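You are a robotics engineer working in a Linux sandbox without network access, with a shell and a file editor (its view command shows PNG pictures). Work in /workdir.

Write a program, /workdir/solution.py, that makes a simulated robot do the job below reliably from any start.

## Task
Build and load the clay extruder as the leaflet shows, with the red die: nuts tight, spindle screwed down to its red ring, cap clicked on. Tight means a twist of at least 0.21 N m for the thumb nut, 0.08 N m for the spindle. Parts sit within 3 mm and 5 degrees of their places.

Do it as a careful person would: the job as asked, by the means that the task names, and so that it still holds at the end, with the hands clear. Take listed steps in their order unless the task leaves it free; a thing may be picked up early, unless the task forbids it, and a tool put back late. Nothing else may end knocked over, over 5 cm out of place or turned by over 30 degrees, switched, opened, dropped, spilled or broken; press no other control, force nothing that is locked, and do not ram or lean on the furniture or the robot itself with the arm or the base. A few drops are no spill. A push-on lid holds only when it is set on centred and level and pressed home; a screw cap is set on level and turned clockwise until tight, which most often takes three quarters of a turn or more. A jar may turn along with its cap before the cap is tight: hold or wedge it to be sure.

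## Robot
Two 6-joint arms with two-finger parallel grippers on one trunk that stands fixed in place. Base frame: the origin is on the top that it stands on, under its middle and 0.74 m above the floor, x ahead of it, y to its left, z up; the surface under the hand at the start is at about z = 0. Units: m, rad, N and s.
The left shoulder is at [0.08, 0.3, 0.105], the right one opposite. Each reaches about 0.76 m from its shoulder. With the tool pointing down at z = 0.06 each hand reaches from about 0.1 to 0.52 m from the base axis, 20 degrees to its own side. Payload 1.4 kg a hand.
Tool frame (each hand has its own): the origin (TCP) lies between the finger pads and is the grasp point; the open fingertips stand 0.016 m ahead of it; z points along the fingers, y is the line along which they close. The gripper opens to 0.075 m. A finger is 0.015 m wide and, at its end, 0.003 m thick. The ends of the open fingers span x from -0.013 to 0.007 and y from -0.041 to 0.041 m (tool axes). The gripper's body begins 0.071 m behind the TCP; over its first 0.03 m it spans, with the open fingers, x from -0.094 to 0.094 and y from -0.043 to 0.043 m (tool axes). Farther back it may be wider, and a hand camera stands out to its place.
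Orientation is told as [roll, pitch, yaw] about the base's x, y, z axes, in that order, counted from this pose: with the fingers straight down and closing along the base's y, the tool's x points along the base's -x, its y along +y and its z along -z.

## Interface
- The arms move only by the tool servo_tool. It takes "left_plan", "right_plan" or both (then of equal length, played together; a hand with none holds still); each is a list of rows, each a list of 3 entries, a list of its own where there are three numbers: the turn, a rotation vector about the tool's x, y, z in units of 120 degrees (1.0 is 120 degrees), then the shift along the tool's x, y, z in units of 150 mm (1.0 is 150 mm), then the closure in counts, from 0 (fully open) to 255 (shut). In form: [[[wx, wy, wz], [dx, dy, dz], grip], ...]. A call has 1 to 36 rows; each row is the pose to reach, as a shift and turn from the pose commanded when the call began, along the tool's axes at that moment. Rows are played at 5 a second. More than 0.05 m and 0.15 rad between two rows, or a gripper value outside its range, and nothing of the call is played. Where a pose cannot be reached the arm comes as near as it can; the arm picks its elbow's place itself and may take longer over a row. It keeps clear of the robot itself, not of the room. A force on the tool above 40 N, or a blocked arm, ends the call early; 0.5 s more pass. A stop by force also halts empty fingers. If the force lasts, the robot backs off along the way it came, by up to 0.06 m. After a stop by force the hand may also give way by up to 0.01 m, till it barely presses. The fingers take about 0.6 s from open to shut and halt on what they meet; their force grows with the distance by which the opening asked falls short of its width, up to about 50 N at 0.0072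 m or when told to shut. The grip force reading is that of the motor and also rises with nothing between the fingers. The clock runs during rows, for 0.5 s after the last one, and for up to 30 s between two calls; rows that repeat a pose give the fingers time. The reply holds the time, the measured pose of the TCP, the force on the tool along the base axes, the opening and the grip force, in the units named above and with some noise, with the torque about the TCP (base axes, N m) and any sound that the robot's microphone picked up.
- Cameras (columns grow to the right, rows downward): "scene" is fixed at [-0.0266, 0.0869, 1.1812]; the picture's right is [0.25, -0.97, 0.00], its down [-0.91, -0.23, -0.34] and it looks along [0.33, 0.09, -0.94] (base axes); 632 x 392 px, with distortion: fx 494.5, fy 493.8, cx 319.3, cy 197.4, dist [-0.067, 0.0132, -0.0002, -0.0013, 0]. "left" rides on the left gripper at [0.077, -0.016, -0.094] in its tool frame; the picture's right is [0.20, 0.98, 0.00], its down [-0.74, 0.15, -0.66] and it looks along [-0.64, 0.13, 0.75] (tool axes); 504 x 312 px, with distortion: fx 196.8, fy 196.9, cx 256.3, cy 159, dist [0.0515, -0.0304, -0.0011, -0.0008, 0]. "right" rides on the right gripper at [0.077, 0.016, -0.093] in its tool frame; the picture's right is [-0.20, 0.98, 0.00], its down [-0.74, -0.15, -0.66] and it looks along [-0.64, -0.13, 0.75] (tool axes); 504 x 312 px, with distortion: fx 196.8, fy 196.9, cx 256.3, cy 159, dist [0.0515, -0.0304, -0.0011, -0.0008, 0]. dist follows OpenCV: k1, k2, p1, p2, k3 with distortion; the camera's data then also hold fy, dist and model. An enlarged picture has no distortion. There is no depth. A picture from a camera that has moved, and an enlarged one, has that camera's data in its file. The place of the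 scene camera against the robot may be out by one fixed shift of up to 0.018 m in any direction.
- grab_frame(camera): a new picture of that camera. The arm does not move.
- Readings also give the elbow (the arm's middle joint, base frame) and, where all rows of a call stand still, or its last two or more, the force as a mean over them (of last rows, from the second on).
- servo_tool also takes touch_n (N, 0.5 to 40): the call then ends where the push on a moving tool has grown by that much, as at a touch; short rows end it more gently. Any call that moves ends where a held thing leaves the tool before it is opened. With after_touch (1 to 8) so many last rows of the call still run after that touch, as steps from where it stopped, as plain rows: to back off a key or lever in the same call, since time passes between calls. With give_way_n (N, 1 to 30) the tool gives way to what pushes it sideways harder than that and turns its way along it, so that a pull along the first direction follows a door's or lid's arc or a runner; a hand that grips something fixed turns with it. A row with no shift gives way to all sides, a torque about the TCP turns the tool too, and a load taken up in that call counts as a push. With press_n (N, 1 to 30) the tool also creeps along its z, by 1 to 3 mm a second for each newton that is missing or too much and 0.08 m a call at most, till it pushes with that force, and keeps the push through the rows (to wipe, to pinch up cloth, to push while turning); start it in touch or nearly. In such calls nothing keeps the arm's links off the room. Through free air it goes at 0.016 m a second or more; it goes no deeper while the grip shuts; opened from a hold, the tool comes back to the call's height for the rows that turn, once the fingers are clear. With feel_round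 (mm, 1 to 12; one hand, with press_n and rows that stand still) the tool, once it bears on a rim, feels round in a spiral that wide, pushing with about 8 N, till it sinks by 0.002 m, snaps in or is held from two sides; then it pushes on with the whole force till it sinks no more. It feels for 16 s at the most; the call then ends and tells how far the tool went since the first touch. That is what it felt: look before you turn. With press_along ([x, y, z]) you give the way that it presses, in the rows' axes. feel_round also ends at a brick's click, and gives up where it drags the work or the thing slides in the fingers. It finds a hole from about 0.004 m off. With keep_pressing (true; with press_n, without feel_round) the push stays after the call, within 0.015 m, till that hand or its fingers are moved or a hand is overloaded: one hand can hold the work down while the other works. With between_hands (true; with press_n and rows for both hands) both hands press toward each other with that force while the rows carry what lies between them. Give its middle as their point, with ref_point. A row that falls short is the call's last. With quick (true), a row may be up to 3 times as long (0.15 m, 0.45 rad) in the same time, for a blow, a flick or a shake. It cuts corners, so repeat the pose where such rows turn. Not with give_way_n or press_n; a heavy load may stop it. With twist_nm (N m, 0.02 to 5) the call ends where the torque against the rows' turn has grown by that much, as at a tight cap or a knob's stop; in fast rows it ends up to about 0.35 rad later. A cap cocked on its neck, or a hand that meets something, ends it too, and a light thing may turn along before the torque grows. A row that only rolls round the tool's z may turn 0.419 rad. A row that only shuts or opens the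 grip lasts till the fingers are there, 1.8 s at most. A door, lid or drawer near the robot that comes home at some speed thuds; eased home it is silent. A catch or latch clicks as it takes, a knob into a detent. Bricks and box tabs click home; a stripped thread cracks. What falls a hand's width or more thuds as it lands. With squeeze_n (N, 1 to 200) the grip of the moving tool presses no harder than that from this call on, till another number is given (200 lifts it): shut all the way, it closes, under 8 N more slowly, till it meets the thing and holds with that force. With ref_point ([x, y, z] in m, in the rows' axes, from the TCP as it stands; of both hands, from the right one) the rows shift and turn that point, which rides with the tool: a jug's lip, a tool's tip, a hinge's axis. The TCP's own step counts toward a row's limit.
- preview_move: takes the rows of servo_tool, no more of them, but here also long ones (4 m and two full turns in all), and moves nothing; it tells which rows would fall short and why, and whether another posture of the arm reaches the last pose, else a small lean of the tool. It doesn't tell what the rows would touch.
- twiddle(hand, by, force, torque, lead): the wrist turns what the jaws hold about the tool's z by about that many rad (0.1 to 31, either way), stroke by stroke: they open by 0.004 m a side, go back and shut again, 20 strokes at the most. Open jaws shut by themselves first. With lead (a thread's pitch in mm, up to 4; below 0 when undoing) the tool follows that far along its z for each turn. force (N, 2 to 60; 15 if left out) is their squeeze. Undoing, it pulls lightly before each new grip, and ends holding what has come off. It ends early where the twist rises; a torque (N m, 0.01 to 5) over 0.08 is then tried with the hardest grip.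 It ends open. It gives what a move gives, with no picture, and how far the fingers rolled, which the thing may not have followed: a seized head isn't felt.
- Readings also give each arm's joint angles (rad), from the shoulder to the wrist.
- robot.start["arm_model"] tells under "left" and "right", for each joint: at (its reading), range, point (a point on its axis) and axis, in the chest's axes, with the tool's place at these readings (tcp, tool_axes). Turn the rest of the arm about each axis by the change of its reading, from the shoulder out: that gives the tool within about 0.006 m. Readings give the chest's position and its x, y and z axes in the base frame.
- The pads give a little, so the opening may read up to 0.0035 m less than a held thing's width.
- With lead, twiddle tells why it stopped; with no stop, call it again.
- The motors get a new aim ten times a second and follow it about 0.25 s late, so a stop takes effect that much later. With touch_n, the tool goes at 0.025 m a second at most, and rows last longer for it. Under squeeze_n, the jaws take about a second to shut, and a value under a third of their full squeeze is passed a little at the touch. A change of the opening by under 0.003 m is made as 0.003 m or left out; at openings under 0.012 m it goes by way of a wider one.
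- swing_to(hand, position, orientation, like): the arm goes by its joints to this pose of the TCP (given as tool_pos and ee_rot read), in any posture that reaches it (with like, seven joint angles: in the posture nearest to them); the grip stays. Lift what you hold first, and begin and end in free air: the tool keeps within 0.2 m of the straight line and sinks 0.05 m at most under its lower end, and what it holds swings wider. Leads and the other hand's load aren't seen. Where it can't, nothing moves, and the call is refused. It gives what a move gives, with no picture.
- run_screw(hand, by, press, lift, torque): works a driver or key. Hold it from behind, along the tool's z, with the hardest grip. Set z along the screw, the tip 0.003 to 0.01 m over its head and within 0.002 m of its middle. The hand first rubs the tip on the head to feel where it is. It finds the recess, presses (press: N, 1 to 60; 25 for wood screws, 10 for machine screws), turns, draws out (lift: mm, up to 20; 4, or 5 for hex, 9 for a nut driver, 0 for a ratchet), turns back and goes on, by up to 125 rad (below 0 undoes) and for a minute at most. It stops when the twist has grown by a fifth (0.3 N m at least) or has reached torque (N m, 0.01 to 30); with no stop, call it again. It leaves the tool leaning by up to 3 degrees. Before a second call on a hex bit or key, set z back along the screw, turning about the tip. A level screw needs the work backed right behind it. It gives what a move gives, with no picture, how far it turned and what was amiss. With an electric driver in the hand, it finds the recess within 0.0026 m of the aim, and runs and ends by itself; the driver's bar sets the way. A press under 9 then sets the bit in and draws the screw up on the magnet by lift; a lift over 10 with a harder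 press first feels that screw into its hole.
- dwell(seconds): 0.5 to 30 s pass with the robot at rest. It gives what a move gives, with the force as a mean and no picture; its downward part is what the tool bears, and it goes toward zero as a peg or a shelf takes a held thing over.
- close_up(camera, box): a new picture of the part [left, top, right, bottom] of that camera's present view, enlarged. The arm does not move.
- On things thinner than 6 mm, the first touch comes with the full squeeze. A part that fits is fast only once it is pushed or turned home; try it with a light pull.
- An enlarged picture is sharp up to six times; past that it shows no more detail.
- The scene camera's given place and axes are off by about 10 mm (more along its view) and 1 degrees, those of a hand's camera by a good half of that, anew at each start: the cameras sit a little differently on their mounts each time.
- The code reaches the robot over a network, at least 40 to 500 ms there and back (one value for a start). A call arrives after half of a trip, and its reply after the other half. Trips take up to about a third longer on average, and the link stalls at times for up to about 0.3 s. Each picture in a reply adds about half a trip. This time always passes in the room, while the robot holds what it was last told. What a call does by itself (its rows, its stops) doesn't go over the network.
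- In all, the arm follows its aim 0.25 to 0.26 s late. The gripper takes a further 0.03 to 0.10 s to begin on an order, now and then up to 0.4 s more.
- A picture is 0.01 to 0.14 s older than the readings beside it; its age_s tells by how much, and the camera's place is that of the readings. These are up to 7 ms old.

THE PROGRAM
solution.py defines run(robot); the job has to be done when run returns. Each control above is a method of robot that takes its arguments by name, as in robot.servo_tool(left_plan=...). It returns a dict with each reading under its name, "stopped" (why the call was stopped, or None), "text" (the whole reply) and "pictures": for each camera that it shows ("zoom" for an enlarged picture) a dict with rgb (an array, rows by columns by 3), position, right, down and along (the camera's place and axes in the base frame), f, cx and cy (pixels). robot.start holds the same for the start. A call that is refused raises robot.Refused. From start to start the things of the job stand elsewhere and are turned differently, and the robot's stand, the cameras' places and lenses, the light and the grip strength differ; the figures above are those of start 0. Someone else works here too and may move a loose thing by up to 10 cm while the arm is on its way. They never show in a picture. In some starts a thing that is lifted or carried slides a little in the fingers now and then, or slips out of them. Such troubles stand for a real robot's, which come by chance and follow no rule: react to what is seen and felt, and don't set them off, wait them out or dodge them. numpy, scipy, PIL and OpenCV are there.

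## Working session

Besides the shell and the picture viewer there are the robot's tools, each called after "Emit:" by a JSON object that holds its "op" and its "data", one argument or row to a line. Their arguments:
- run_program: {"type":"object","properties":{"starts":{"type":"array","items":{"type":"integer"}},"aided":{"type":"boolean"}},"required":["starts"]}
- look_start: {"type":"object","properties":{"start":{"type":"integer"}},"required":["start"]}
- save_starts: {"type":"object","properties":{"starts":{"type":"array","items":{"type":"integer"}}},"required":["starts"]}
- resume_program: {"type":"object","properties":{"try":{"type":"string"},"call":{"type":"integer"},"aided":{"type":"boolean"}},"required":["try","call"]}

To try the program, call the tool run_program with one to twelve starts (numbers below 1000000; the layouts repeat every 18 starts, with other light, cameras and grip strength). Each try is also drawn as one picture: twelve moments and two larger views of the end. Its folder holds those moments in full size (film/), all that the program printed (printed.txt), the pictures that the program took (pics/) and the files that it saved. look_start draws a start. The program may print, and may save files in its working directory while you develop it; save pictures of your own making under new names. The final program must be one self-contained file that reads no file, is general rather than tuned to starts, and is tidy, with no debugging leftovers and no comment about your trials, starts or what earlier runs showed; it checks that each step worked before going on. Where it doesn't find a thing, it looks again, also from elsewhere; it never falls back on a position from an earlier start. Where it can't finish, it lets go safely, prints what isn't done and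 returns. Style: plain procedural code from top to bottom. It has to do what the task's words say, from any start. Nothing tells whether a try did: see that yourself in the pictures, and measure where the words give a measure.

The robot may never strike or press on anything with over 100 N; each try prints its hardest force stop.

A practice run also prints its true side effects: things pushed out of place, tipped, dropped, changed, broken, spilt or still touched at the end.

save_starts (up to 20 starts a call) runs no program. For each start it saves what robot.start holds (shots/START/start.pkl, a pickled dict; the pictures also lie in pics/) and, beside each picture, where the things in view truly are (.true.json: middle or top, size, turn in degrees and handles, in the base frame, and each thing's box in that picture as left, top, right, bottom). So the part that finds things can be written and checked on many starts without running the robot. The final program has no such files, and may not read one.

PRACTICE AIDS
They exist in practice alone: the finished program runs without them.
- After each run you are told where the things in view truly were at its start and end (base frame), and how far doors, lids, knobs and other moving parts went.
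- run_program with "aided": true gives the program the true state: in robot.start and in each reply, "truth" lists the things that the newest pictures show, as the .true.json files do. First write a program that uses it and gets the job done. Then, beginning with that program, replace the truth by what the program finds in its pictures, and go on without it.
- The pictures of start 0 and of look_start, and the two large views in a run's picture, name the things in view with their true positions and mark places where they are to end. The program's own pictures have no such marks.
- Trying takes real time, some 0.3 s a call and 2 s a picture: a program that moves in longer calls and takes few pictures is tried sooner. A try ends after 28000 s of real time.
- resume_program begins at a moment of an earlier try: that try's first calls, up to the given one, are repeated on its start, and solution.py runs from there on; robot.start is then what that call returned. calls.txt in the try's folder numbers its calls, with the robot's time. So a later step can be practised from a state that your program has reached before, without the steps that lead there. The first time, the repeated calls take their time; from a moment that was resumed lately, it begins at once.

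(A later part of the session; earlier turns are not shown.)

```bash
cd /workdir && cat src/7_route.py src/8_calibrate.py src/9_grasp.py
```

```text
# ---------------------------------------------------------------- keeping clear of things

MAST = [rod('black', 58, 0, 50), rod('black', 36, 0, 900)]
FOOT = [rod('black', 48, -105, 45), rod('black', 68, -105, 18), slab('black', 43, 113, -105, -44)]
GUARD = [rod('black', 33, 0, 78)]  # round the seated barrel, which a brush would cock
CARRY = .05  # the height at which parts are carried over the table
HAND_BALLS = np.array([(x, y, -91, 20) for x in (-74, -54, -34, -14) for y in (-23, 0, 23)]
                      + [(-44, 0, -125, 35), (-44, 0, -150, 35), (20, 0, -112, 11), (42, 0, -112, 11), (62, 0, -108, 11)]) / 1000


def finger_balls(gap):
    balls = []
    for z in (14.5, 8, 0, -11, -24, -37, -50, -60, -69):
        low, high, thick = [np.interp(-z, *np.array(FINGER).T[[0, i]] * [[-1], [1]]) for i in (1, 2, 3)]
        for x in np.linspace(low + thick / 2, high - thick / 2, 4):
            balls += [(x, side * (500 * gap + thick / 2), z, thick / 2) for side in (-1, 1)]
    return np.array(balls) / 1000


def filling(solids, pose):
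    """Balls (x, y, z, radius) that roughly fill a body."""
    balls = []
    for part in solids:
        radius = np.clip(part['half'].min(), .005, .012)
        axes = [np.linspace(-1, 1, int(2 * half / radius / 1.5) + 1) * max(half - radius, 0) for half in part['half']]
        centres = np.stack(np.meshgrid(*axes), -1).reshape(-1, 3)
        if part['radius']:
            centres[:, :2] /= np.maximum(norm(centres[:, :2], axis=1) / max(part['radius'] - radius, 1e-4), 1)[:, None]
        if part['half'][2] > .001:
            balls += [(*centre, radius) for centre in apply(pose, centres + part['middle'])]
    return np.array(balls)


def tool_balls(arm, gap, held=None):
    """The hand, with the thing that it holds, as balls in the tool's frame."""
    balls = [finger_balls(gap), HAND_BALLS, [(.083, -.017 * np.sign(arm['foot'][1, 3]), -.102, .02)]]
    return np.vstack(balls + ([filling(SHAPES[held['kind']], held['pose'])] if held else []))


def in_the_way(arm, but=None):
    """The bodies to keep clear of; a thing that was not seen again counts until it is found."""
    return bodies(arm['things'] + arm['doubted'], but) + [(GUARD, barrel['pose']) for barrel in seated(arm, 'barrel')]


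def distance_to(solids, pose, points):
    """Distance of points from a body, negative inside."""
    local, nearest = apply(inverse(pose), points), np.inf
    for part in solids:
        if part['half'][2] > .001:
            x, y, z = np.moveaxis(abs(local - part['middle']) - part['half'] + np.array([1, 1, 0]) * part['radius'], -1, 0)
            flat = np.hypot(np.maximum(x, 0), np.maximum(y, 0)) + np.minimum(np.maximum(x, y), 0) - part['radius']
            nearest = np.minimum(nearest, np.hypot(np.maximum(flat, 0), np.maximum(z, 0)) + np.minimum(np.maximum(flat, z), 0))
    return nearest


def clearance(arm, joints, balls, obstacles, floor=0.):
    """For rows of joint angles, the room between the arm and the obstacles, the table at that floor, and the robot itself."""
    joints = np.atleast_2d(joints)
    reached = leeway(arm, joints) > .02
    room = np.full(len(joints), -1.)
    if not reached.any():
        return room
    upper, fore, wrist, tool = [base_of(arm) @ link for link in links(joints[reached])]

    def placed(link, local):
        return np.array(local)[:, :3] @ link[:, :3, :3].transpose(0, 2, 1) + link[:, None, :3, 3]

    hand = np.concatenate([placed(tool, balls), placed(wrist, [(0, 0, 0), (0, 0, -WRIST), (.05, 0, -WRIST)])], 1)
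    points = np.concatenate([hand, placed(fore, [(x, 0, .06) for x in (.04, .09, .14, .19)])], 1)
    radii = np.r_[balls[:, 3], [.045] * 3, [.035] * 4]
    nearest = points[..., 2] - floor
    for solids, pose in obstacles:
        near = norm(points - pose[:3, 3], axis=-1) < norm(corners(solids), axis=1).max() + .12
        nearest[near] = np.minimum(nearest[near], distance_to(solids, pose, points[near]))
    itself = np.minimum(distance_to(MAST, np.eye(4), points), distance_to(FOOT, arm['foot'], points))
    folded = norm(hand[:, :, None] - placed(upper, [(0, 0, z) for z in (.06, .12, .18)])[:, None], axis=-1).min(-1) - .038
    itself = np.min([(itself - radii).min(1), (folded - radii[:-4]).min(1), norm(fore[:, :2, 3], axis=1) - .12], 0)
    room[reached] = np.minimum((nearest - radii).min(1), 2.5 * itself)  # the robot's own place is known better
    for barred in arm['barred']:
        room[reached] = np.minimum(room[reached], .2 * (norm(joints[reached] - barred, axis=1) - .15))
    return room


def hazard(arm, joints):
    """How badly a held part would land from here: from high up, tilted, or on other things."""
    if not arm['held']:
        return np.zeros(joints.shape[:-1])
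    kind, parts = arm['held']['kind'], tool_at(arm, joints) @ arm['held']['pose']
    tilt = np.arccos(np.clip(parts[..., 2, 2], -1, 1)) * (kind not in LYING)
    open_table = cv2.distanceTransform(np.uint8(~covered(arm['things'])), cv2.DIST_L2, 3) * CELL
    above_things = np.clip(2 - open_table[cells_of(parts[..., :2, 3])] / .025, 0, 1)
    return np.maximum(parts[..., 2, 3] - CARRY, 0) / .025 + tilt / .1 + 3 * above_things


def waypoints(arm, start, goal, spread):
    """Random joint angles round the way from start to goal; most of them keep a held part level and low."""
    dice, count = arm['dice'], 300
    joints = start + dice.choice(np.linspace(0, 1, 5), (count, 1)) * (goal - start) + dice.normal(0, spread, (count, 6))
    if not arm['held']:
        return joints
    parts = tool_at(arm, joints) @ arm['held']['pose']
    if arm['held']['kind'] not in LYING:
        parts[:, :3, :3] = spin(2, np.arctan2(parts[:, 1, 0], parts[:, 0, 0]))[:, :3, :3]
    parts[:, 2, 3] = CARRY + dice.choice([0, 0, 0, .02, .05, .1, .15], count)
    return np.where(dice.random((count, 1)) < spread / 3, joints, joints_for(arm, parts @ inverse(arm['held']['pose'])))


def route(arm, goal, balls, obstacles, margin):
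    """Joint waypoints to the goal that keep the margin, except near ends that lie closer. None if there is no way."""
    ends = np.array([np.clip(joints_now(arm), LOW + arm['errors']['offset'] + .025, HIGH + arm['errors']['offset'] - .025), goal])
    room, tools = clearance(arm, ends, balls, obstacles) - .003, tool_at(arm, ends)

    def clear(rows, floor=0.):
        away = norm(tool_at(arm, rows)[:, None, :3, 3] - tools[:, :3, 3], axis=-1)
        return clearance(arm, rows, balls, obstacles, floor) > np.minimum(margin, (room + .2 * np.maximum(away - .035, 0)).min(1))

    exits = joints_for(arm, np.array([leaned(arm, shift(z=up) @ tool @ shift(z=-back)) for tool in tools
                                      for up, back in ((.025, 0), (.06, 0), (.1, 0), (0, .05), (0, .1))]))
    nodes, lengths, free = np.vstack([ends, exits[clear(exits)]]), np.zeros((2, 2)), set()
    for spread in (.15 if arm['held'] else 0, .25, .4, .6):
        if spread:
            fresh = np.vstack([waypoints(arm, *ends, spread * share) for share in (1, 2)])
            nodes = np.vstack([nodes, arm['dice'].permutation(fresh[clear(fresh, .01 if arm['held'] else .06)])[:60]])
        steps, old = nodes[:, None] - nodes, lengths
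        risk = hazard(arm, np.array([nodes + share * steps for share in (.15, .5, .85)])).mean(0)
        lengths = norm(steps * [2, 2, 2, 1, 1, .5], axis=-1) * (1 + risk) + .2
        lengths[:len(old), :len(old)][np.isinf(old)] = np.inf
        for _ in range(150):
            before = dijkstra(lengths, indices=1, return_predecessors=True)[1]
            path = [0]
            while path[-1] > -1 and path[-1] != 1:
                path.append(before[path[-1]])
            if path[-1] != 1:
                break
            for a, b in zip(path, path[1:]):
                if (a, b) not in free and not clear(np.array(divide(nodes[a], nodes[b], .012, .06))).all():
                    lengths[a, b] = lengths[b, a] = np.inf
                    break
                free.add((a, b))
            else:
                return list(nodes[path[1:]])
    return None


def travel(arm, goal, margin=.025):
    """Moves through free air to these joint angles."""
    if leeway(arm, goal) < 0:
        raise Setback('a pose is out of reach')
    balls = tool_balls(arm, reading(arm, 'finger_gap'), arm['held'])
    for share in (1, .5, .3):
        path = route(arm, goal, balls, in_the_way(arm), margin * share)
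        if path:
            aims = [motors(arm)] + list(motors_for(arm, np.array(path)))
            stopped = follow(arm, [row for a, b in zip(aims, aims[1:]) for row in divide(a, b)])
            if stopped:
                raise Setback(f'the arm was stopped on its way ({stopped})')
            return
    raise Setback('there is no clear way for the arm')


def leaned(arm, tool, point=(0, 0, 0)):
    """The tool's pose, leaned about one of its points no more than the wrist needs: ahead, or outward off to the side."""
    pivot = apply(tool, point)
    outward = np.arctan2(*(pivot - arm['foot'][:3, 3])[1::-1])
    hinge = shift(*pivot) @ spin(2, outward - np.clip(outward, -.55, .55))
    options = hinge @ spin(1, -np.arange(0, 1.2, .01)) @ inverse(hinge) @ tool
    return options[np.argmax(leeway(arm, joints_for(arm, options)) > .03)]


def plumb(arm, tool, start, end):
    """Moves the hand straight up or down, from one height above this pose to another."""
    heights = np.linspace(start, end, int(abs(end - start) / .012) + 2)[1:]
    return follow(arm, aims_for(arm, [leaned(arm, shift(z=z) @ tool) for z in heights]))


def rise(arm, height):
    return plumb(arm, tool_now(arm), 0, height)


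def parked(arm, swing=1.9):
    """The arm swung to its own side with the hand high; it is drawn in when it points at the table."""
    shoulder = 0 if swing > 1.5 else -.45
    return np.array([swing * np.sign(arm['foot'][1, 3]), shoulder, 1 - shoulder, 1.3, 0, 0])
# ---------------------------------------------------------------- calibrating the arm on the stand

TYPICAL, SPREAD = [np.concatenate([entry[i] for entry in ERRORS.values()]).astype(float) for i in (0, 1)]
STAND_MIDDLE = np.array([0, 0, .06])
STAND_MARKS = np.array([(x, y, z, 1) for y in (-POST, POST) for x, z in ((-.05, 0), (.05, 0), (0, .05), (0, .17))])


def with_errors(arm, vector):
    cuts = np.cumsum([len(value) for value, _ in ERRORS.values()])[:-1]
    return dict(arm, errors=dict(zip(ERRORS, np.split(vector, cuts))))


def stand_seen(arm, first, angles, ways):
    """Where the hand camera has the stand, first taken to be at that pose, for rows of motor angles."""
    x, y, yaw = arm['errors']['stand']
    return inverse(tool_at(arm, true_joints(arm, angles, ways)) @ mount_of(arm)) @ first @ shift(x, y) @ spin(2, yaw)


def differences(poses, others):
    return np.concatenate([(poses - others)[..., :3, :] @ np.append(STAND_MIDDLE, 1), rotvec(poses @ inverse(others))], -1)


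def next_viewpoint(arm, first, estimate, doubt, margin):
    """Of many clear poses that show the stand, the joint angles that tell most about the errors."""
    dice, count = arm['dice'], 4000
    towards = np.arctan2(*(stand_of(arm)[:2, 3] - arm['foot'][:2, 3])[::-1])
    cameras = (shift(*apply(stand_of(arm), [0, 0, .08])) @ spin(2, towards + dice.uniform(-1.4, 1.4, count))
               @ spin(1, np.pi / 2 + dice.uniform(.2, 1.2, count)) @ spin(2, -np.pi / 2 + dice.uniform(-1, 1, count)))
    cameras[:, :3, 3] -= cameras[:, :3, 2] * dice.uniform(.2, .38, (count, 1))
    cameras = cameras @ spin(0, dice.uniform(-.5, -.2, count)) @ spin(1, dice.uniform(-.4, .4, count))
    marks = inverse(cameras) @ stand_of(arm) @ STAND_MARKS.T
    above_fingers = (abs(marks[:, :2] / marks[:, 2:3] + [[0], [.42]]) < [[1.1], [.33]]).all(1)
    cameras = cameras[above_fingers.mean(1) > .6]
    options = joints_for(arm, cameras @ inverse(mount_of(arm)))
    options = options[leeway(arm, options) > .12][:250]
    options = options[clearance(arm, options, tool_balls(arm, .075), in_the_way(arm), floor=.06) > margin]
    if not len(options):
        raise Setback('there is no clear view of the stand')
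    angles = motors_for(arm, options)
    seen = np.array([stand_seen(with_errors(arm, estimate + change), first, angles, 0) for change in np.eye(len(estimate) + 1, len(estimate), -1) * 1e-5])
    slopes = differences(seen[1:], seen[0]).transpose(1, 2, 0) / 1e-5 / np.array([.001] * 3 + [.003] * 3)[:, None]
    gain = np.linalg.slogdet(np.eye(6) + slopes @ doubt @ slopes.transpose(0, 2, 1))[1]
    best = np.argmax(gain - .5 * norm(options - joints_now(arm), axis=1))
    return options[best], np.sqrt(np.diag(slopes[best] @ doubt @ slopes[best].T)[:3].max()) / 1000


def sight_stand(arm, doubt):
    """The stand as the hand camera shows it now, or None."""
    guess, shape = stand_of(arm), SHAPES['stand']
    view = look(arm, arm['hand'], apply(guess, corners(shape)), doubt + .01)
    if view is None:
        return None
    others, pivot = in_view(arm, arm['hand'], arm['stand']), apply(guess, STAND_MIDDLE)
    along = (pivot - view['pose'][:3, 3]) / norm(pivot - view['pose'][:3, 3])
    fits = []
    for depth in np.array([0, -.4, .4, -.8, .8]) * doubt:
        found = fit(view, shape, shift(*along * depth) @ guess, [doubt] * 3 + [2 * doubt] * 3, others[-1:], doubt)
        found = fit(view, shape, found['pose'], [.02] * 3 + [.06] * 3, others[-1:], .003)
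        fits.append(fit(view, shape, found['pose'], [.02] * 3 + [.06] * 3, others, pivot=apply(found['pose'], STAND_MIDDLE)))
        if fits[-1]['score'] > .75:
            break
    best = max(fits, key=lambda found: found['score'])
    if best['score'] < .62 or best['count'] < 80:
        return None
    whiten = np.linalg.cholesky(inverse(inverse(best['weight']) + np.diag(np.square([.0004] * 3 + [.0015] * 3)))).T
    return dict(angles=motors(arm), way=arm['way'], camera=view['pose'], pose=best['pose'], whiten=whiten)


def sight_fingers(arm):
    """The TCP in the hand camera's frame, by the outline of the fingertips, or None."""
    tool, shape = tool_now(arm), hand_shape(reading(arm, 'finger_gap'))[1:]
    view = look(arm, arm['hand'], apply(tool, [(0, -.06, 0), (0, .06, 0)]))
    found = fit(view, shape, tool, [.008] * 3 + [.003] * 3, search=.012, pivot=tool[:3, 3])
    found = fit(dict(view, lenient=.6), shape, found['pose'], [.004] * 3 + [.003] * 3, pivot=found['pose'][:3, 3])
    return apply(inverse(view['pose']), found['pose'][:3, 3]) if found['score'] > .85 else None


def stand_of(arm):
    return arm['stand']['pose']


def calibrate(arm, wanted=14):
    """Estimates the arm's errors and the stand's pose from views of it and of the fingertips; the scene's things move along."""
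    first, estimate, doubt, sights, tips = stand_of(arm), TYPICAL, np.diag(SPREAD ** 2), [], []

    def misfit(vector):
        batch = {key: np.array([sight[key] for sight in sights]) for key in sights[0]}
        model = with_errors(arm, vector)
        expected = batch['camera'] @ stand_seen(model, first, batch['angles'], batch['way'])
        miss = (batch['whiten'] @ differences(expected, batch['pose'])[..., None])[..., 0]
        reach = (inverse(mount_of(model))[:3, 3] - np.median(tips, 0)) / [.0003, .0004, .0006] if tips else []
        return np.r_[(miss / (1 + (miss ** 2).sum(1, keepdims=True) / 20) ** .25).ravel(), reach, (vector - TYPICAL) / SPREAD]

    for _ in range(2 * wanted):
        margin = .07 if len(sights) < 2 else .04
        joints, unsure = next_viewpoint(arm, first, estimate, doubt, margin)
        travel(arm, joints, margin)
        call(arm, 'dwell', seconds=.5)
        sight, tip = sight_stand(arm, min(2 * unsure + .005, .07)), sight_fingers(arm)
        if tip is not None:
            tips.append(tip)
        if sight:
            sights.append(sight)
            solved = least_squares(misfit, estimate, x_scale=SPREAD, max_nfev=30)
            estimate, doubt = solved.x, inverse(solved.jac.T @ solved.jac)
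            arm['errors'] = with_errors(arm, estimate)['errors']
            x, y, yaw = arm['errors']['stand']
            correction = first @ shift(x, y) @ spin(2, yaw) @ inverse(stand_of(arm))
            arm['scene'], arm['bare'] = correction @ arm['scene'], apply(correction, arm['bare'])
            for thing in arm['things']:
                thing['pose'] = correction @ thing['pose']
        if len(sights) == wanted:
            return
    if len(sights) < wanted / 2:
        raise Setback('the hand camera does not show the stand well')
# ---------------------------------------------------------------- choosing how to hold a part

# width between the fingers, height of the contact and of the fingertips (mm); squeeze (N); leans that suit the seat (degrees)
GRIPS = dict(die=(45, 12.8, 9.3, 45, (-14, -12, -10)), barrel=(57, 80, 75, 45, range(4, 33, 4)),
             slug=(42, 24, 18, 4, range(0, 37, 4)), piston=(22, 27, 21, 30, range(0, 37, 4)),
             crosshead=(32, 7, 1.5, 45, range(-28, 29, 4)), nut=(30, 11, 4, 40, range(30, 43, 4)),
             spindle=(28, 65, 54, 45, range(44, 61, 4)),
             handle=(28, 12.5, 7.5, 40, range(32, 53, 4)), cap=(22, 10, 4, 40, range(28, 49, 4)))
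ALL_ROUND, BOTH_WAYS = np.radians(np.arange(-180, 180, 15)), np.array([0, np.pi])
# The directions in which the fingers may close on a part, on the table and at its seat, where they are not free.
TABLE_YAWS = dict(die=BOTH_WAYS, crosshead=BOTH_WAYS, handle=BOTH_WAYS,
                  spindle=np.add.outer(BOTH_WAYS, np.radians([0, -8, 8, -16, 16])).ravel())
SEAT_YAWS = dict(die=BOTH_WAYS, barrel=BOTH_WAYS, crosshead=BOTH_WAYS, handle=np.radians([-46, 46]))
# How far above its seat a part is still free, and how far above it the straight way down begins.
FREE = dict(die=(.007, .11), barrel=(.009, .03), slug=(.016, .031), piston=(.022, .034), crosshead=(.009, .012),
            nut=(.011, .022), spindle=(.008, .019), handle=(.032, .04), cap=(.012, .02))
ROOM = .012


def grip_pose(kind, yaw, lean):
    """The tool's pose on a part, in the part's frame, for one yaw or an array of them."""
    _, contact, tip = np.array(GRIPS[kind][:3]) / 1000
    ahead = .006 if kind in LYING else .016 - (contact - tip - .006 * abs(np.sin(lean))) / np.cos(lean)
    return shift(z=contact) @ spin(2, yaw) @ spin(1, -lean) @ DOWNWARD @ shift(z=-ahead)


def open_gap(kind):
    """The gap for going down over a part; at the die the fingertips are to land on the flange."""
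    return GRIPS[kind][0] / 1000 + (.007 if kind == 'die' else .016)


def hover_back(kind):
    """How far back along its axis the tool stands to look at a part before it takes it."""
    return .026 + (height_of(kind) - GRIPS[kind][2] / 1000 if kind not in LYING else .026)


def ease(arm, paths, gap, obstacles):
    """For paths of tool poses, how much room they leave in the worst place, up to ROOM; joint limits count too."""
    joints = joints_for(arm, paths)
    score = np.minimum(leeway(arm, joints).min(1) * .1 - .003, ROOM)
    reached = score > 0
    if reached.any():
        room = clearance(arm, joints[reached].reshape(-1, 6), tool_balls(arm, gap), obstacles, floor=-.008)
        score[reached] = np.minimum(score[reached], room.reshape(reached.sum(), -1).min(1))
    return score


def pick_ease(arm, kind, tools, obstacles):
    """The ease of taking a part with the tool at each of these poses."""
    paths = np.stack([tools @ shift(z=-hover_back(kind)), tools @ shift(z=-hover_back(kind) / 2), tools, shift(z=.028) @ tools], 1)
    return ease(arm, paths, open_gap(kind), obstacles) - .001 * abs(np.nan_to_num(joints_for(arm, tools)[:, 4:])).sum(1)


def best_pick(arm, thing, lean):
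    """The easiest yaw at which to take a thing with this lean, after its ease."""
    kind = thing['kind']
    yaws = TABLE_YAWS.get(kind, ALL_ROUND)
    score = pick_ease(arm, kind, thing['pose'] @ grip_pose(kind, yaws, lean), in_the_way(arm, thing))
    score -= .01 * abs(wrapped(yaws, np.pi)) * (kind in LYING)
    return score.max(), yaws[score.argmax()]


def best_seat(arm, thing, seat, lean):
    """The easiest yaw at which to bring a thing to its seat with this lean, after its ease."""
    kind, obstacles = thing['kind'], in_the_way(arm, thing)
    yaws = SEAT_YAWS.get(kind, ALL_ROUND)
    tools = seat @ grip_pose(kind, yaws, lean)
    paths = np.stack([shift(z=FREE[kind][0]) @ tools, shift(z=.004) @ tools], 1)
    score = ease(arm, paths, GRIPS[kind][0] / 1000 - .006, obstacles) - .002 * abs(np.nan_to_num(joints_for(arm, tools)[:, 4:])).sum(1)
    return score.max(), yaws[score.argmax()]


def choose_grip(arm, thing, seat):
    """The lean and yaw for taking a thing, and the yaw at its seat, that suit both places best. None if none does."""
    choices, leans = [], np.radians(GRIPS[thing['kind']][4])
    seats = [best_seat(arm, thing, seat, lean) for lean in leans]
    for lean, (giving, seat_yaw) in zip(leans, seats):
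        taking, yaw = best_pick(arm, thing, lean)
        if taking > .002 and giving >= min(0, max(seats)[0]):
            choices.append((min(taking, giving) + .3 * max(taking, giving) - .004 * abs(lean), lean, yaw, seat_yaw))
    return max(choices)[1:] if choices else None


def free_spots(arm, kind, but=None):
    """Poses on bare table, clear of the other things, at which a part may be laid down."""
    reach = norm(arm['bare'][:, :2] - arm['foot'][:2, 3], axis=1)
    spots, lying = arm['bare'][(reach > .15) & (reach < .46)], LYING.get(kind, np.eye(4))
    bare = np.zeros(GRID.shape[:2], np.uint8)
    bare[cells_of(arm['bare'][:, :2])] = 1
    room = cv2.distanceTransform(cv2.dilate(bare, np.ones((11, 11))), cv2.DIST_L2, 3)[cells_of(spots[:, :2])] * CELL + .03
    room = np.min([room] + [distance_to(solids, pose, spots + [0, 0, .003]) for solids, pose in in_the_way(arm, but)], 0)
    room -= norm(apply(lying, corners(SHAPES[kind]))[:, :2], axis=1).max()
    spots = spots[room > min(.03, np.sort(room)[-10:].min() - 1e-6)]
    return np.array([shift(*spot) @ spin(2, yaw) @ lying for spot in arm['dice'].permutation(spots)[:40] for yaw in ALL_ROUND[::2]])


def odd_grips(kind):
    """Tool poses on a part that serve to move it on the table, and by how much each is less good than a plain one."""
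    places = [(0, TABLE_YAWS.get(kind, ALL_ROUND) if kind != 'die' else ALL_ROUND)]
    if kind == 'crosshead':
        places += [(x, BOTH_WAYS) for x in (-.036, -.018, .018, .036)]
    elif kind == 'handle':
        places += [(0, BOTH_WAYS + skew) for skew in (-.5, -.25, .25, .5)] + [(x, ALL_ROUND) for x in (-.052, .052)]
    leans = np.radians(np.arange(-48, 67, 6))
    if kind in LYING:
        leans = np.radians(np.outer([1, -1], np.arange(46, 119, 6))).ravel()
    grips = [(shift(x) @ grip, .04 * abs(x) + .002 * abs(wrapped(yaw, np.pi)) * (kind in SYMMETRY))
             for x, yaws in places for lean in leans for yaw, grip in zip(yaws, grip_pose(kind, yaws, lean))]
    return np.array([grip for grip, _ in grips]), np.array([cost for _, cost in grips])


def choose_detour(arm, thing, seat=None):
    """The ease of moving a thing, the grip, and a spot to lay it down at from which it can go to its seat, if one is given."""
    kind, obstacles = thing['kind'], in_the_way(arm, thing)
    (grips, costs), spots = odd_grips(kind), free_spots(arm, kind, thing)
    taking, retaking = pick_ease(arm, kind, thing['pose'] @ grips, obstacles), ROOM
    if seat is not None:
        seats = sorted(((best_seat(arm, thing, seat, lean)[0], lean) for lean in np.radians(GRIPS[kind][4])), reverse=True)
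        retaking = np.max([np.minimum(giving + .004, pick_ease(arm, kind, spots @ grip_pose(kind, yaw, lean), obstacles))
                           for giving, lean in seats[:6:2] for yaw in BOTH_WAYS], 0)
    choices = []
    for i in np.argsort(costs - taking)[:12:2]:
        laying = np.minimum(retaking, pick_ease(arm, kind, spots @ grips[i], obstacles))
        choices.append((min(taking[i], laying.max()) + .3 * max(taking[i], laying.max()) - costs[i], i, laying.argmax()))
    _, i, spot = max(choices)
    return taking[i], grips[i], spots[spot]


def choose_move(arm, thing, seat):
    """What to move, with which grip and where to, for a thing that cannot go straight to its seat: itself or a neighbour."""
    room, grip, spot = choose_detour(arm, thing, seat)
    if room < .003:
        neighbours = [(distance_to(SHAPES[other['kind']], other['pose'], middle_of(thing)), i, other)
                      for i, other in enumerate(loose(arm)) if other['kind'] in GRIPS and other is not thing]
        for _, _, other in sorted(neighbour for neighbour in neighbours if neighbour[0] < .08):
            aside = choose_detour(arm, other)
            if aside[0] > room + .002:
                return other, *aside[1:]
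    if room < -.001:
        raise Setback(f'the {thing["kind"]} lies where the fingers cannot take it')
    return thing, grip, spot
```

```bash
cd /workdir && cat src/A_handle.py src/B_screw.py
```

```text
# ---------------------------------------------------------------- taking a part from the table

def loose(arm, kind=None):
    return [thing for thing in arm['things'] if not thing.get('seated') and thing['kind'] not in ('stand', 'leaflet')
            and kind in (None, thing['kind'])]


def seated(arm, kind):
    return [thing for thing in arm['things'] if thing.get('seated') and thing['kind'] == kind]


def list_seated(arm, kind, seat):
    arm['things'].append(dict(kind=kind, pose=seat, seated=True))
    return arm['things'][-1]


def forget(arm, thing):
    arm['things'] = [other for other in arm['things'] if other is not thing]


def point_camera(arm, point, backs):
    """Points the open hand, and so its camera, at a point from one of these distances. Returns whether it could."""
    tools = np.array([shift(*point) @ spin(2, yaw) @ spin(1, -lean) @ DOWNWARD @ shift(z=-back) for yaw in ALL_ROUND
                      for lean in np.radians(np.arange(-24, 55, 6)) for back in backs])
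    joints = joints_for(arm, tools)
    room = clearance(arm, joints, tool_balls(arm, .075), in_the_way(arm), floor=.07)
    cost = np.nan_to_num(abs(joints[:, 4:]).sum(1)) + 5 * norm(tools[:, :3, 3] - point, axis=1)
    best = np.argmax(np.minimum(room, .035) + np.minimum(leeway(arm, joints), .1) * .2 - .005 * cost)
    if room[best] > .01:
        travel(arm, joints[best])
        set_gap(arm, .075)
    return room[best] > .01


def overlook(arm, point):
    """Looks at a place on the table from well above everything, and checks what lies round it."""
    if point_camera(arm, np.r_[point[:2], .03], (.12, .16, .2)):
        for thing in loose(arm):
            if norm((middle_of(thing) - point)[:2]) < .16:
                check(arm, thing, .012)
        scan(arm, arm['hand'])


def check(arm, thing, doubt, give=0.):
    """Measures a loose thing anew, and doubts it if it is plainly not there. Returns whether it was seen."""
    pose, quality = measure(arm, arm['hand'], thing['kind'], thing['pose'], doubt, thing)
    if quality > SEEN:
        thing['pose'] = on_table(arm, arm['hand'], thing['kind'], pose, give)
    elif quality <= SEEN:
        forget(arm, thing)
        arm['doubted'].append(thing)
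    return quality > SEEN


def search(arm, kind):
    """A loose part of this kind: from the list, else by the scene camera, else by the hand camera."""
    if not loose(arm, kind):
        scan(arm, arm['hand'])
    for swing in (1.9, 0):
        if not loose(arm, kind):
            travel(arm, parked(arm, swing))
            scan(arm, 'scene')
    for reach, angles in ((.4, (0, .6, -.6, 1.2, -1.2)), (.2, (-1, 0, 1)), (.58, (.9, .45, 0, -.45, -.9))):
        for angle in angles:
            if not loose(arm, kind):
                overlook(arm, arm['foot'][:3, 3] * [1, 1, 0] + reach * np.array([np.cos(angle), np.sin(angle), 0]))
    if not loose(arm, kind):
        raise Setback(f'the {kind} is not to be found')
    return loose(arm, kind)[0]


def is_holding(arm, kind):
    return -.006 - .008 * (kind == 'handle') < reading(arm, 'finger_gap') - GRIPS[kind][0] / 1000 < .003


def measure_held(arm):
    """Measures how the part sits between the fingers."""
    held, tool = arm['held'], tool_now(arm)
    if not is_holding(arm, held['kind']):
        raise Setback(f'the {held["kind"]} is no longer between the fingers')
    shape, guess = SHAPES[held['kind']], tool @ held['pose']
    view = look(arm, arm['hand'], apply(guess, corners(shape)), .008)
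    axes = np.kron(np.eye(2), tool[:3, :3])
    spread = axes @ np.diag(np.square([.003, .001, .003, .015, .04 if held['kind'] in LYING else .08, .015])) @ axes.T
    others, pivot, fits = in_view(arm, arm['hand']), apply(tool, [0, 0, .011]), []
    for swung in (0, -.15, .15, -.3, .3):
        found = fit(view, shape, nudged(guess, np.r_[0, 0, 0, swung * tool[:3, 1]], pivot), spread, others, .006, pivot)
        fits.append(fit(dict(view, lenient=.6), shape, found['pose'], spread, others, pivot=pivot))
        if fits[-1]['score'] > .75:
            break
    found = max(fits, key=lambda found: found['score'] + .08 * (found is fits[0]))
    if found['score'] > .6:
        held['pose'] = inverse(tool) @ found['pose']
    return found


def grasp(arm, thing, grip):
    """Goes over a thing, looks again and takes it with the tool at this pose on it. Returns False if it is not where it was."""
    kind, expected = thing['kind'], thing['pose']
    set_gap(arm, open_gap(kind))
    travel(arm, joints_for(arm, expected @ grip @ shift(z=-hover_back(kind))))
    if not check(arm, thing, .008, .003) or norm((thing['pose'] - expected)[:3, 3]) > .008:
        return False
    if kind not in TABLE_YAWS:
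        thing['pose'] = shift(*thing['pose'][:3, 3]) @ spin(2, heading(expected))
    elif abs(wrapped(heading(thing['pose']) - heading(expected))) > .2:
        return False
    goal = thing['pose'] @ grip
    glide(arm, goal @ shift(z=-hover_back(kind) + .02))
    settle(arm, goal @ shift(z=-hover_back(kind) + .02), .002)
    glide(arm, goal)
    settle(arm, goal, .001, 5)
    set_gap(arm, 0, squeeze_n=GRIPS[kind][3])
    if not is_holding(arm, kind):
        let_go(arm, open_gap(kind), hover_back(kind))
        return False
    forget(arm, thing)
    arm['held'] = dict(kind=kind, pose=inverse(tool_now(arm)) @ thing['pose'])
    glide(arm, shift(z=.025) @ tool_now(arm))
    measure_held(arm)
    return True


def let_go(arm, gap, back):
    """Opens the fingers and draws them back along the tool's axis."""
    arm['held'] = None
    set_gap(arm, gap)
    glide(arm, tool_now(arm) @ shift(z=-back))


def lay_down(arm, goal):
    """Lays the held part on the table, with the tool at this pose."""
    kind = arm['held']['kind']
    goal = shift(z=-apply(goal @ arm['held']['pose'], corners(SHAPES[kind]))[:, 2].min()) @ goal
    travel(arm, joints_for(arm, shift(z=.025) @ goal))
    glide(arm, shift(z=.004) @ goal)
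    glide(arm, shift(z=-.001) @ goal)
    pose = tool_now(arm) @ arm['held']['pose']
    if kind in LYING:
        pose = shift(*apply(pose, [0, 0, .0505])[:2]) @ spin(2, np.arctan2(pose[1, 2], pose[0, 2])) @ LYING[kind]
    let_go(arm, open_gap(kind), hover_back(kind))
    arm['things'].insert(0, dict(kind=kind, pose=pose))
    check(arm, arm['things'][0], .008)


def put_aside(arm):
    """Lays the held part on a free spot of the table."""
    kind, spots = arm['held']['kind'], free_spots(arm, arm['held']['kind'])
    tools = np.vstack([spots @ spin(2, yaw) @ inverse(arm['held']['pose']) for yaw in BOTH_WAYS])
    lay_down(arm, tools[pick_ease(arm, kind, tools, in_the_way(arm)).argmax()])


def take(arm, kind, seat):
    """Takes a part of this kind so that it can go to the seat. Returns the yaw that it is to have there."""
    for _ in range(8):
        overlook(arm, middle_of(search(arm, kind)))
        if not loose(arm, kind):
            continue
        thing = loose(arm, kind)[0]
        choice = choose_grip(arm, thing, seat)
        if choice:
            lean, yaw, seat_yaw = choice
            if grasp(arm, thing, grip_pose(kind, yaw, lean)):
                arm['held']['pose'] = arm['held']['pose'] @ spin(2, yaw)
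                return seat_yaw
        else:
            thing, grip, spot = choose_move(arm, thing, seat)
            if grasp(arm, thing, grip):
                lay_down(arm, spot @ grip)
    raise Setback(f'the {kind} could not be taken')


# ---------------------------------------------------------------- setting a part in its place

# Where a part is tried round its measured place: along the camera's line of sight, where the measure is weakest, and across it.
NUDGES = sorted(((along, across) for along in np.arange(-3, 4) * .0015 for across in np.arange(-2, 3) * .0012),
                key=lambda nudge: np.hypot(nudge[0] / 2.2, nudge[1]))[:19]


def seen_shift(arm, guide, point):
    """By how much the hand camera sees a seated thing away from its listed place, at this point."""
    shape = SHAPES[guide['kind']]
    view = look(arm, arm['hand'], [point], .085 if guide['kind'] in ('stand', 'crosshead') else .045) or look(arm, arm['hand'])
    others = in_view(arm, arm['hand'], guide)
    if arm['held']:
        others.append((SHAPES[arm['held']['kind']], tool_now(arm) @ arm['held']['pose']))
    found = fit(view, shape, guide['pose'], [.002, .002, .001, .003, .003, .005], others, search=.004, pivot=point)
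    return (found['change'][:3] if found['score'] > .5 else np.zeros(3)), found


def bring(arm, seat, guide):
    """Carries the held part over its seat and measures both. Returns the tool's pose for the part to be seated."""
    kind = arm['held']['kind']
    travel(arm, joints_for(arm, leaned(arm, shift(z=FREE[kind][1]) @ seat @ inverse(arm['held']['pose']))))
    measure_held(arm)
    plumb(arm, seat @ inverse(arm['held']['pose']), FREE[kind][1], FREE[kind][0] + .004)
    measure_held(arm)
    return shift(*seen_shift(arm, guide, seat[:3, 3])[0]) @ seat @ inverse(arm['held']['pose'])


def lower(arm, goal):
    """Lowers the held part from where it is free to the goal; where it catches, it is lifted and tried beside."""
    kind, foot = arm['held']['kind'], arm['held']['pose'][:3, 3]
    free, sight = FREE[kind][0], apply(goal, foot) - (goal @ mount_of(arm))[:3, 3]

    def sinks(x, y, height, extra=0.):
        glide(arm, leaned(arm, shift(x, y, height - extra) @ goal, foot), .004)
        return apply(tool_now(arm), foot)[2] - apply(goal, foot)[2] < max(height + .003, .001 if kind in THREADS else .002)

    for nudge in NUDGES:
        x, y = spin(2, np.arctan2(sight[1], sight[0]))[:2, :2] @ nudge
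        above = leaned(arm, shift(x, y, free) @ goal, foot)
        glide(arm, above)
        settle(arm, above)
        if all(sinks(x, y, height) or sinks(x, y, height, .002) for height in np.linspace(free, -.002, int(free / .009) + 2)[1:]):
            return
    raise Setback(f'the {kind} does not go in')


def leave(arm):
    """Lets go of the held part where it is and lifts the fingers clear of it."""
    kind, arm['held'] = arm['held']['kind'], None
    clear = height_of(kind) - GRIPS[kind][2] / 1000 + .008
    set_gap(arm, reading(arm, 'finger_gap') + .006)
    rise(arm, clear)
    if FREE[kind][1] > clear + .03:
        set_gap(arm, .03)
        rise(arm, FREE[kind][1] - clear)


def inspect(arm, thing, seat):
    """Measures a listed part that should be at this seat. Returns its pose and the share of its outline that fits."""
    kind, shape, others = thing['kind'], SHAPES[thing['kind']], in_view(arm, arm['hand'], thing)
    view = look(arm, arm['hand'], apply(seat, corners(shape)), .02) or look(arm, arm['hand'])
    spread = [.001, .001, .006, .05, .05, .03 if kind in SYMMETRY else .001]
    fits = [fit(view, shape, shift(z=z) @ seat, spread, others) for z in (0, .006, .012, -.006)]
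    fits = [fit(dict(view, lenient=.6), shape, found['pose'], spread, others) for found in fits]
    return max(fits, key=lambda found: found['score'])
# ---------------------------------------------------------------- screwing

# pitch (m), how far the part goes down its thread (m), the twist that ends a stroke (N m), squeeze (N)
THREADS = dict(nut=(.00125, .007, .35, 60), spindle=(.00175, .011, .27, 50))


def stroke_yaws(arm, axis, grip):
    """The widest clear run of yaws through which the hand can turn the held part on this axis, clockwise."""
    yaws = np.radians(np.arange(120, -121, -4))
    tools = axis @ spin(2, yaws) @ grip
    gap, depth = GRIPS[arm['held']['kind']][0] / 1000 + .012, THREADS[arm['held']['kind']][1]
    clear = ease(arm, np.stack([shift(z=z) @ tools for z in (.01, -.001 - depth)], 1), gap, in_the_way(arm)) > 0
    run = max(np.split(np.arange(len(yaws)), np.flatnonzero(~clear)), key=len)
    if len(run) < 12:
        raise Setback('there is no room to turn the hand')
    return yaws[run[clear[run]]]


def start_thread(arm, kind, seat, guide):
    """Takes a part, sets it on its thread above this seat and lists it there."""
    depth = THREADS[kind][1]
    axis = shift(*seat[:3, 3] + [0, 0, depth + .001])
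    take(arm, kind, axis)
    yaws = stroke_yaws(arm, axis, inverse(arm['held']['pose']))
    goal = bring(arm, axis @ spin(2, yaws[0]), guide)
    lower(arm, goal)
    axis[2, 3] = (goal @ arm['held']['pose'])[2, 3] - .001
    arm['thread'] = list_seated(arm, kind, axis)
    arm['thread'].update(end=axis[2, 3] - depth, yaws=yaws, grip=inverse(arm['held']['pose']))


def stroke(arm, thread):
    """Turns the held part down its thread. Returns the angle turned and why the stroke ended early, if it did."""
    (pitch, _, twist, _), yaws = THREADS[thread['kind']], thread['yaws']
    tools = np.array([shift(z=pitch * (yaw - yaws[0]) / 2 / np.pi) @ thread['pose'] @ spin(2, yaw) for yaw in yaws]) @ thread['grip']
    stopped = follow(arm, aims_for(arm, tools), push=1, twist_nm=twist)
    turned = yaws[0] - heading(tool_now(arm) @ inverse(thread['grip']))
    thread['pose'][2, 3] = max(thread['pose'][2, 3] - pitch * turned / 2 / np.pi, thread['end'])
    return turned, stopped


def regrip(arm, thread):
    """Opens the fingers, brings the hand to where its strokes begin, from round or above the thread, and grips again."""
    kind, axis, grip, first = thread['kind'], thread['pose'], thread['grip'], thread['yaws'][0]
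    start, gap = axis @ spin(2, first) @ grip, GRIPS[kind][0] / 1000 + .012
    if arm['held']:
        arm['held'] = None
        set_gap(arm, gap)
        follow(arm, aims_for(arm, axis @ spin(2, np.linspace(heading(tool_now(arm) @ inverse(grip)), first, 16)) @ grip))
    else:
        set_gap(arm, gap)
        travel(arm, joints_for(arm, leaned(arm, shift(z=hover_back(kind)) @ start)))
        plumb(arm, start, hover_back(kind), 0)
    settle(arm, start, .0015)
    set_gap(arm, 0, squeeze_n=THREADS[kind][3])
    arm['held'] = dict(kind=kind, pose=inverse(grip))
    if not is_holding(arm, kind):
        forget(arm, thread)
        arm['thread'] = None
        raise Setback(f'the {kind} is not on its thread')


def screw_down(arm, thread):
    """Turns a part past the end of its thread by count, until strokes end early by their twist or by slipping."""
    turns, stops, blocked = (thread['pose'][2, 3] - thread['end']) / THREADS[thread['kind']][0], [], 0
    while turns > -3 and blocked < 5 and (turns > -1.3 or sum(stops[-4:]) < 3):
        if stops or not arm['held']:
            regrip(arm, thread)
        turned, stopped = stroke(arm, thread)
        turns -= max(turned, .2) / 2 / np.pi
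        blocked = blocked + 1 if turned < .6 else 0
        stops.append(bool(stopped))
```

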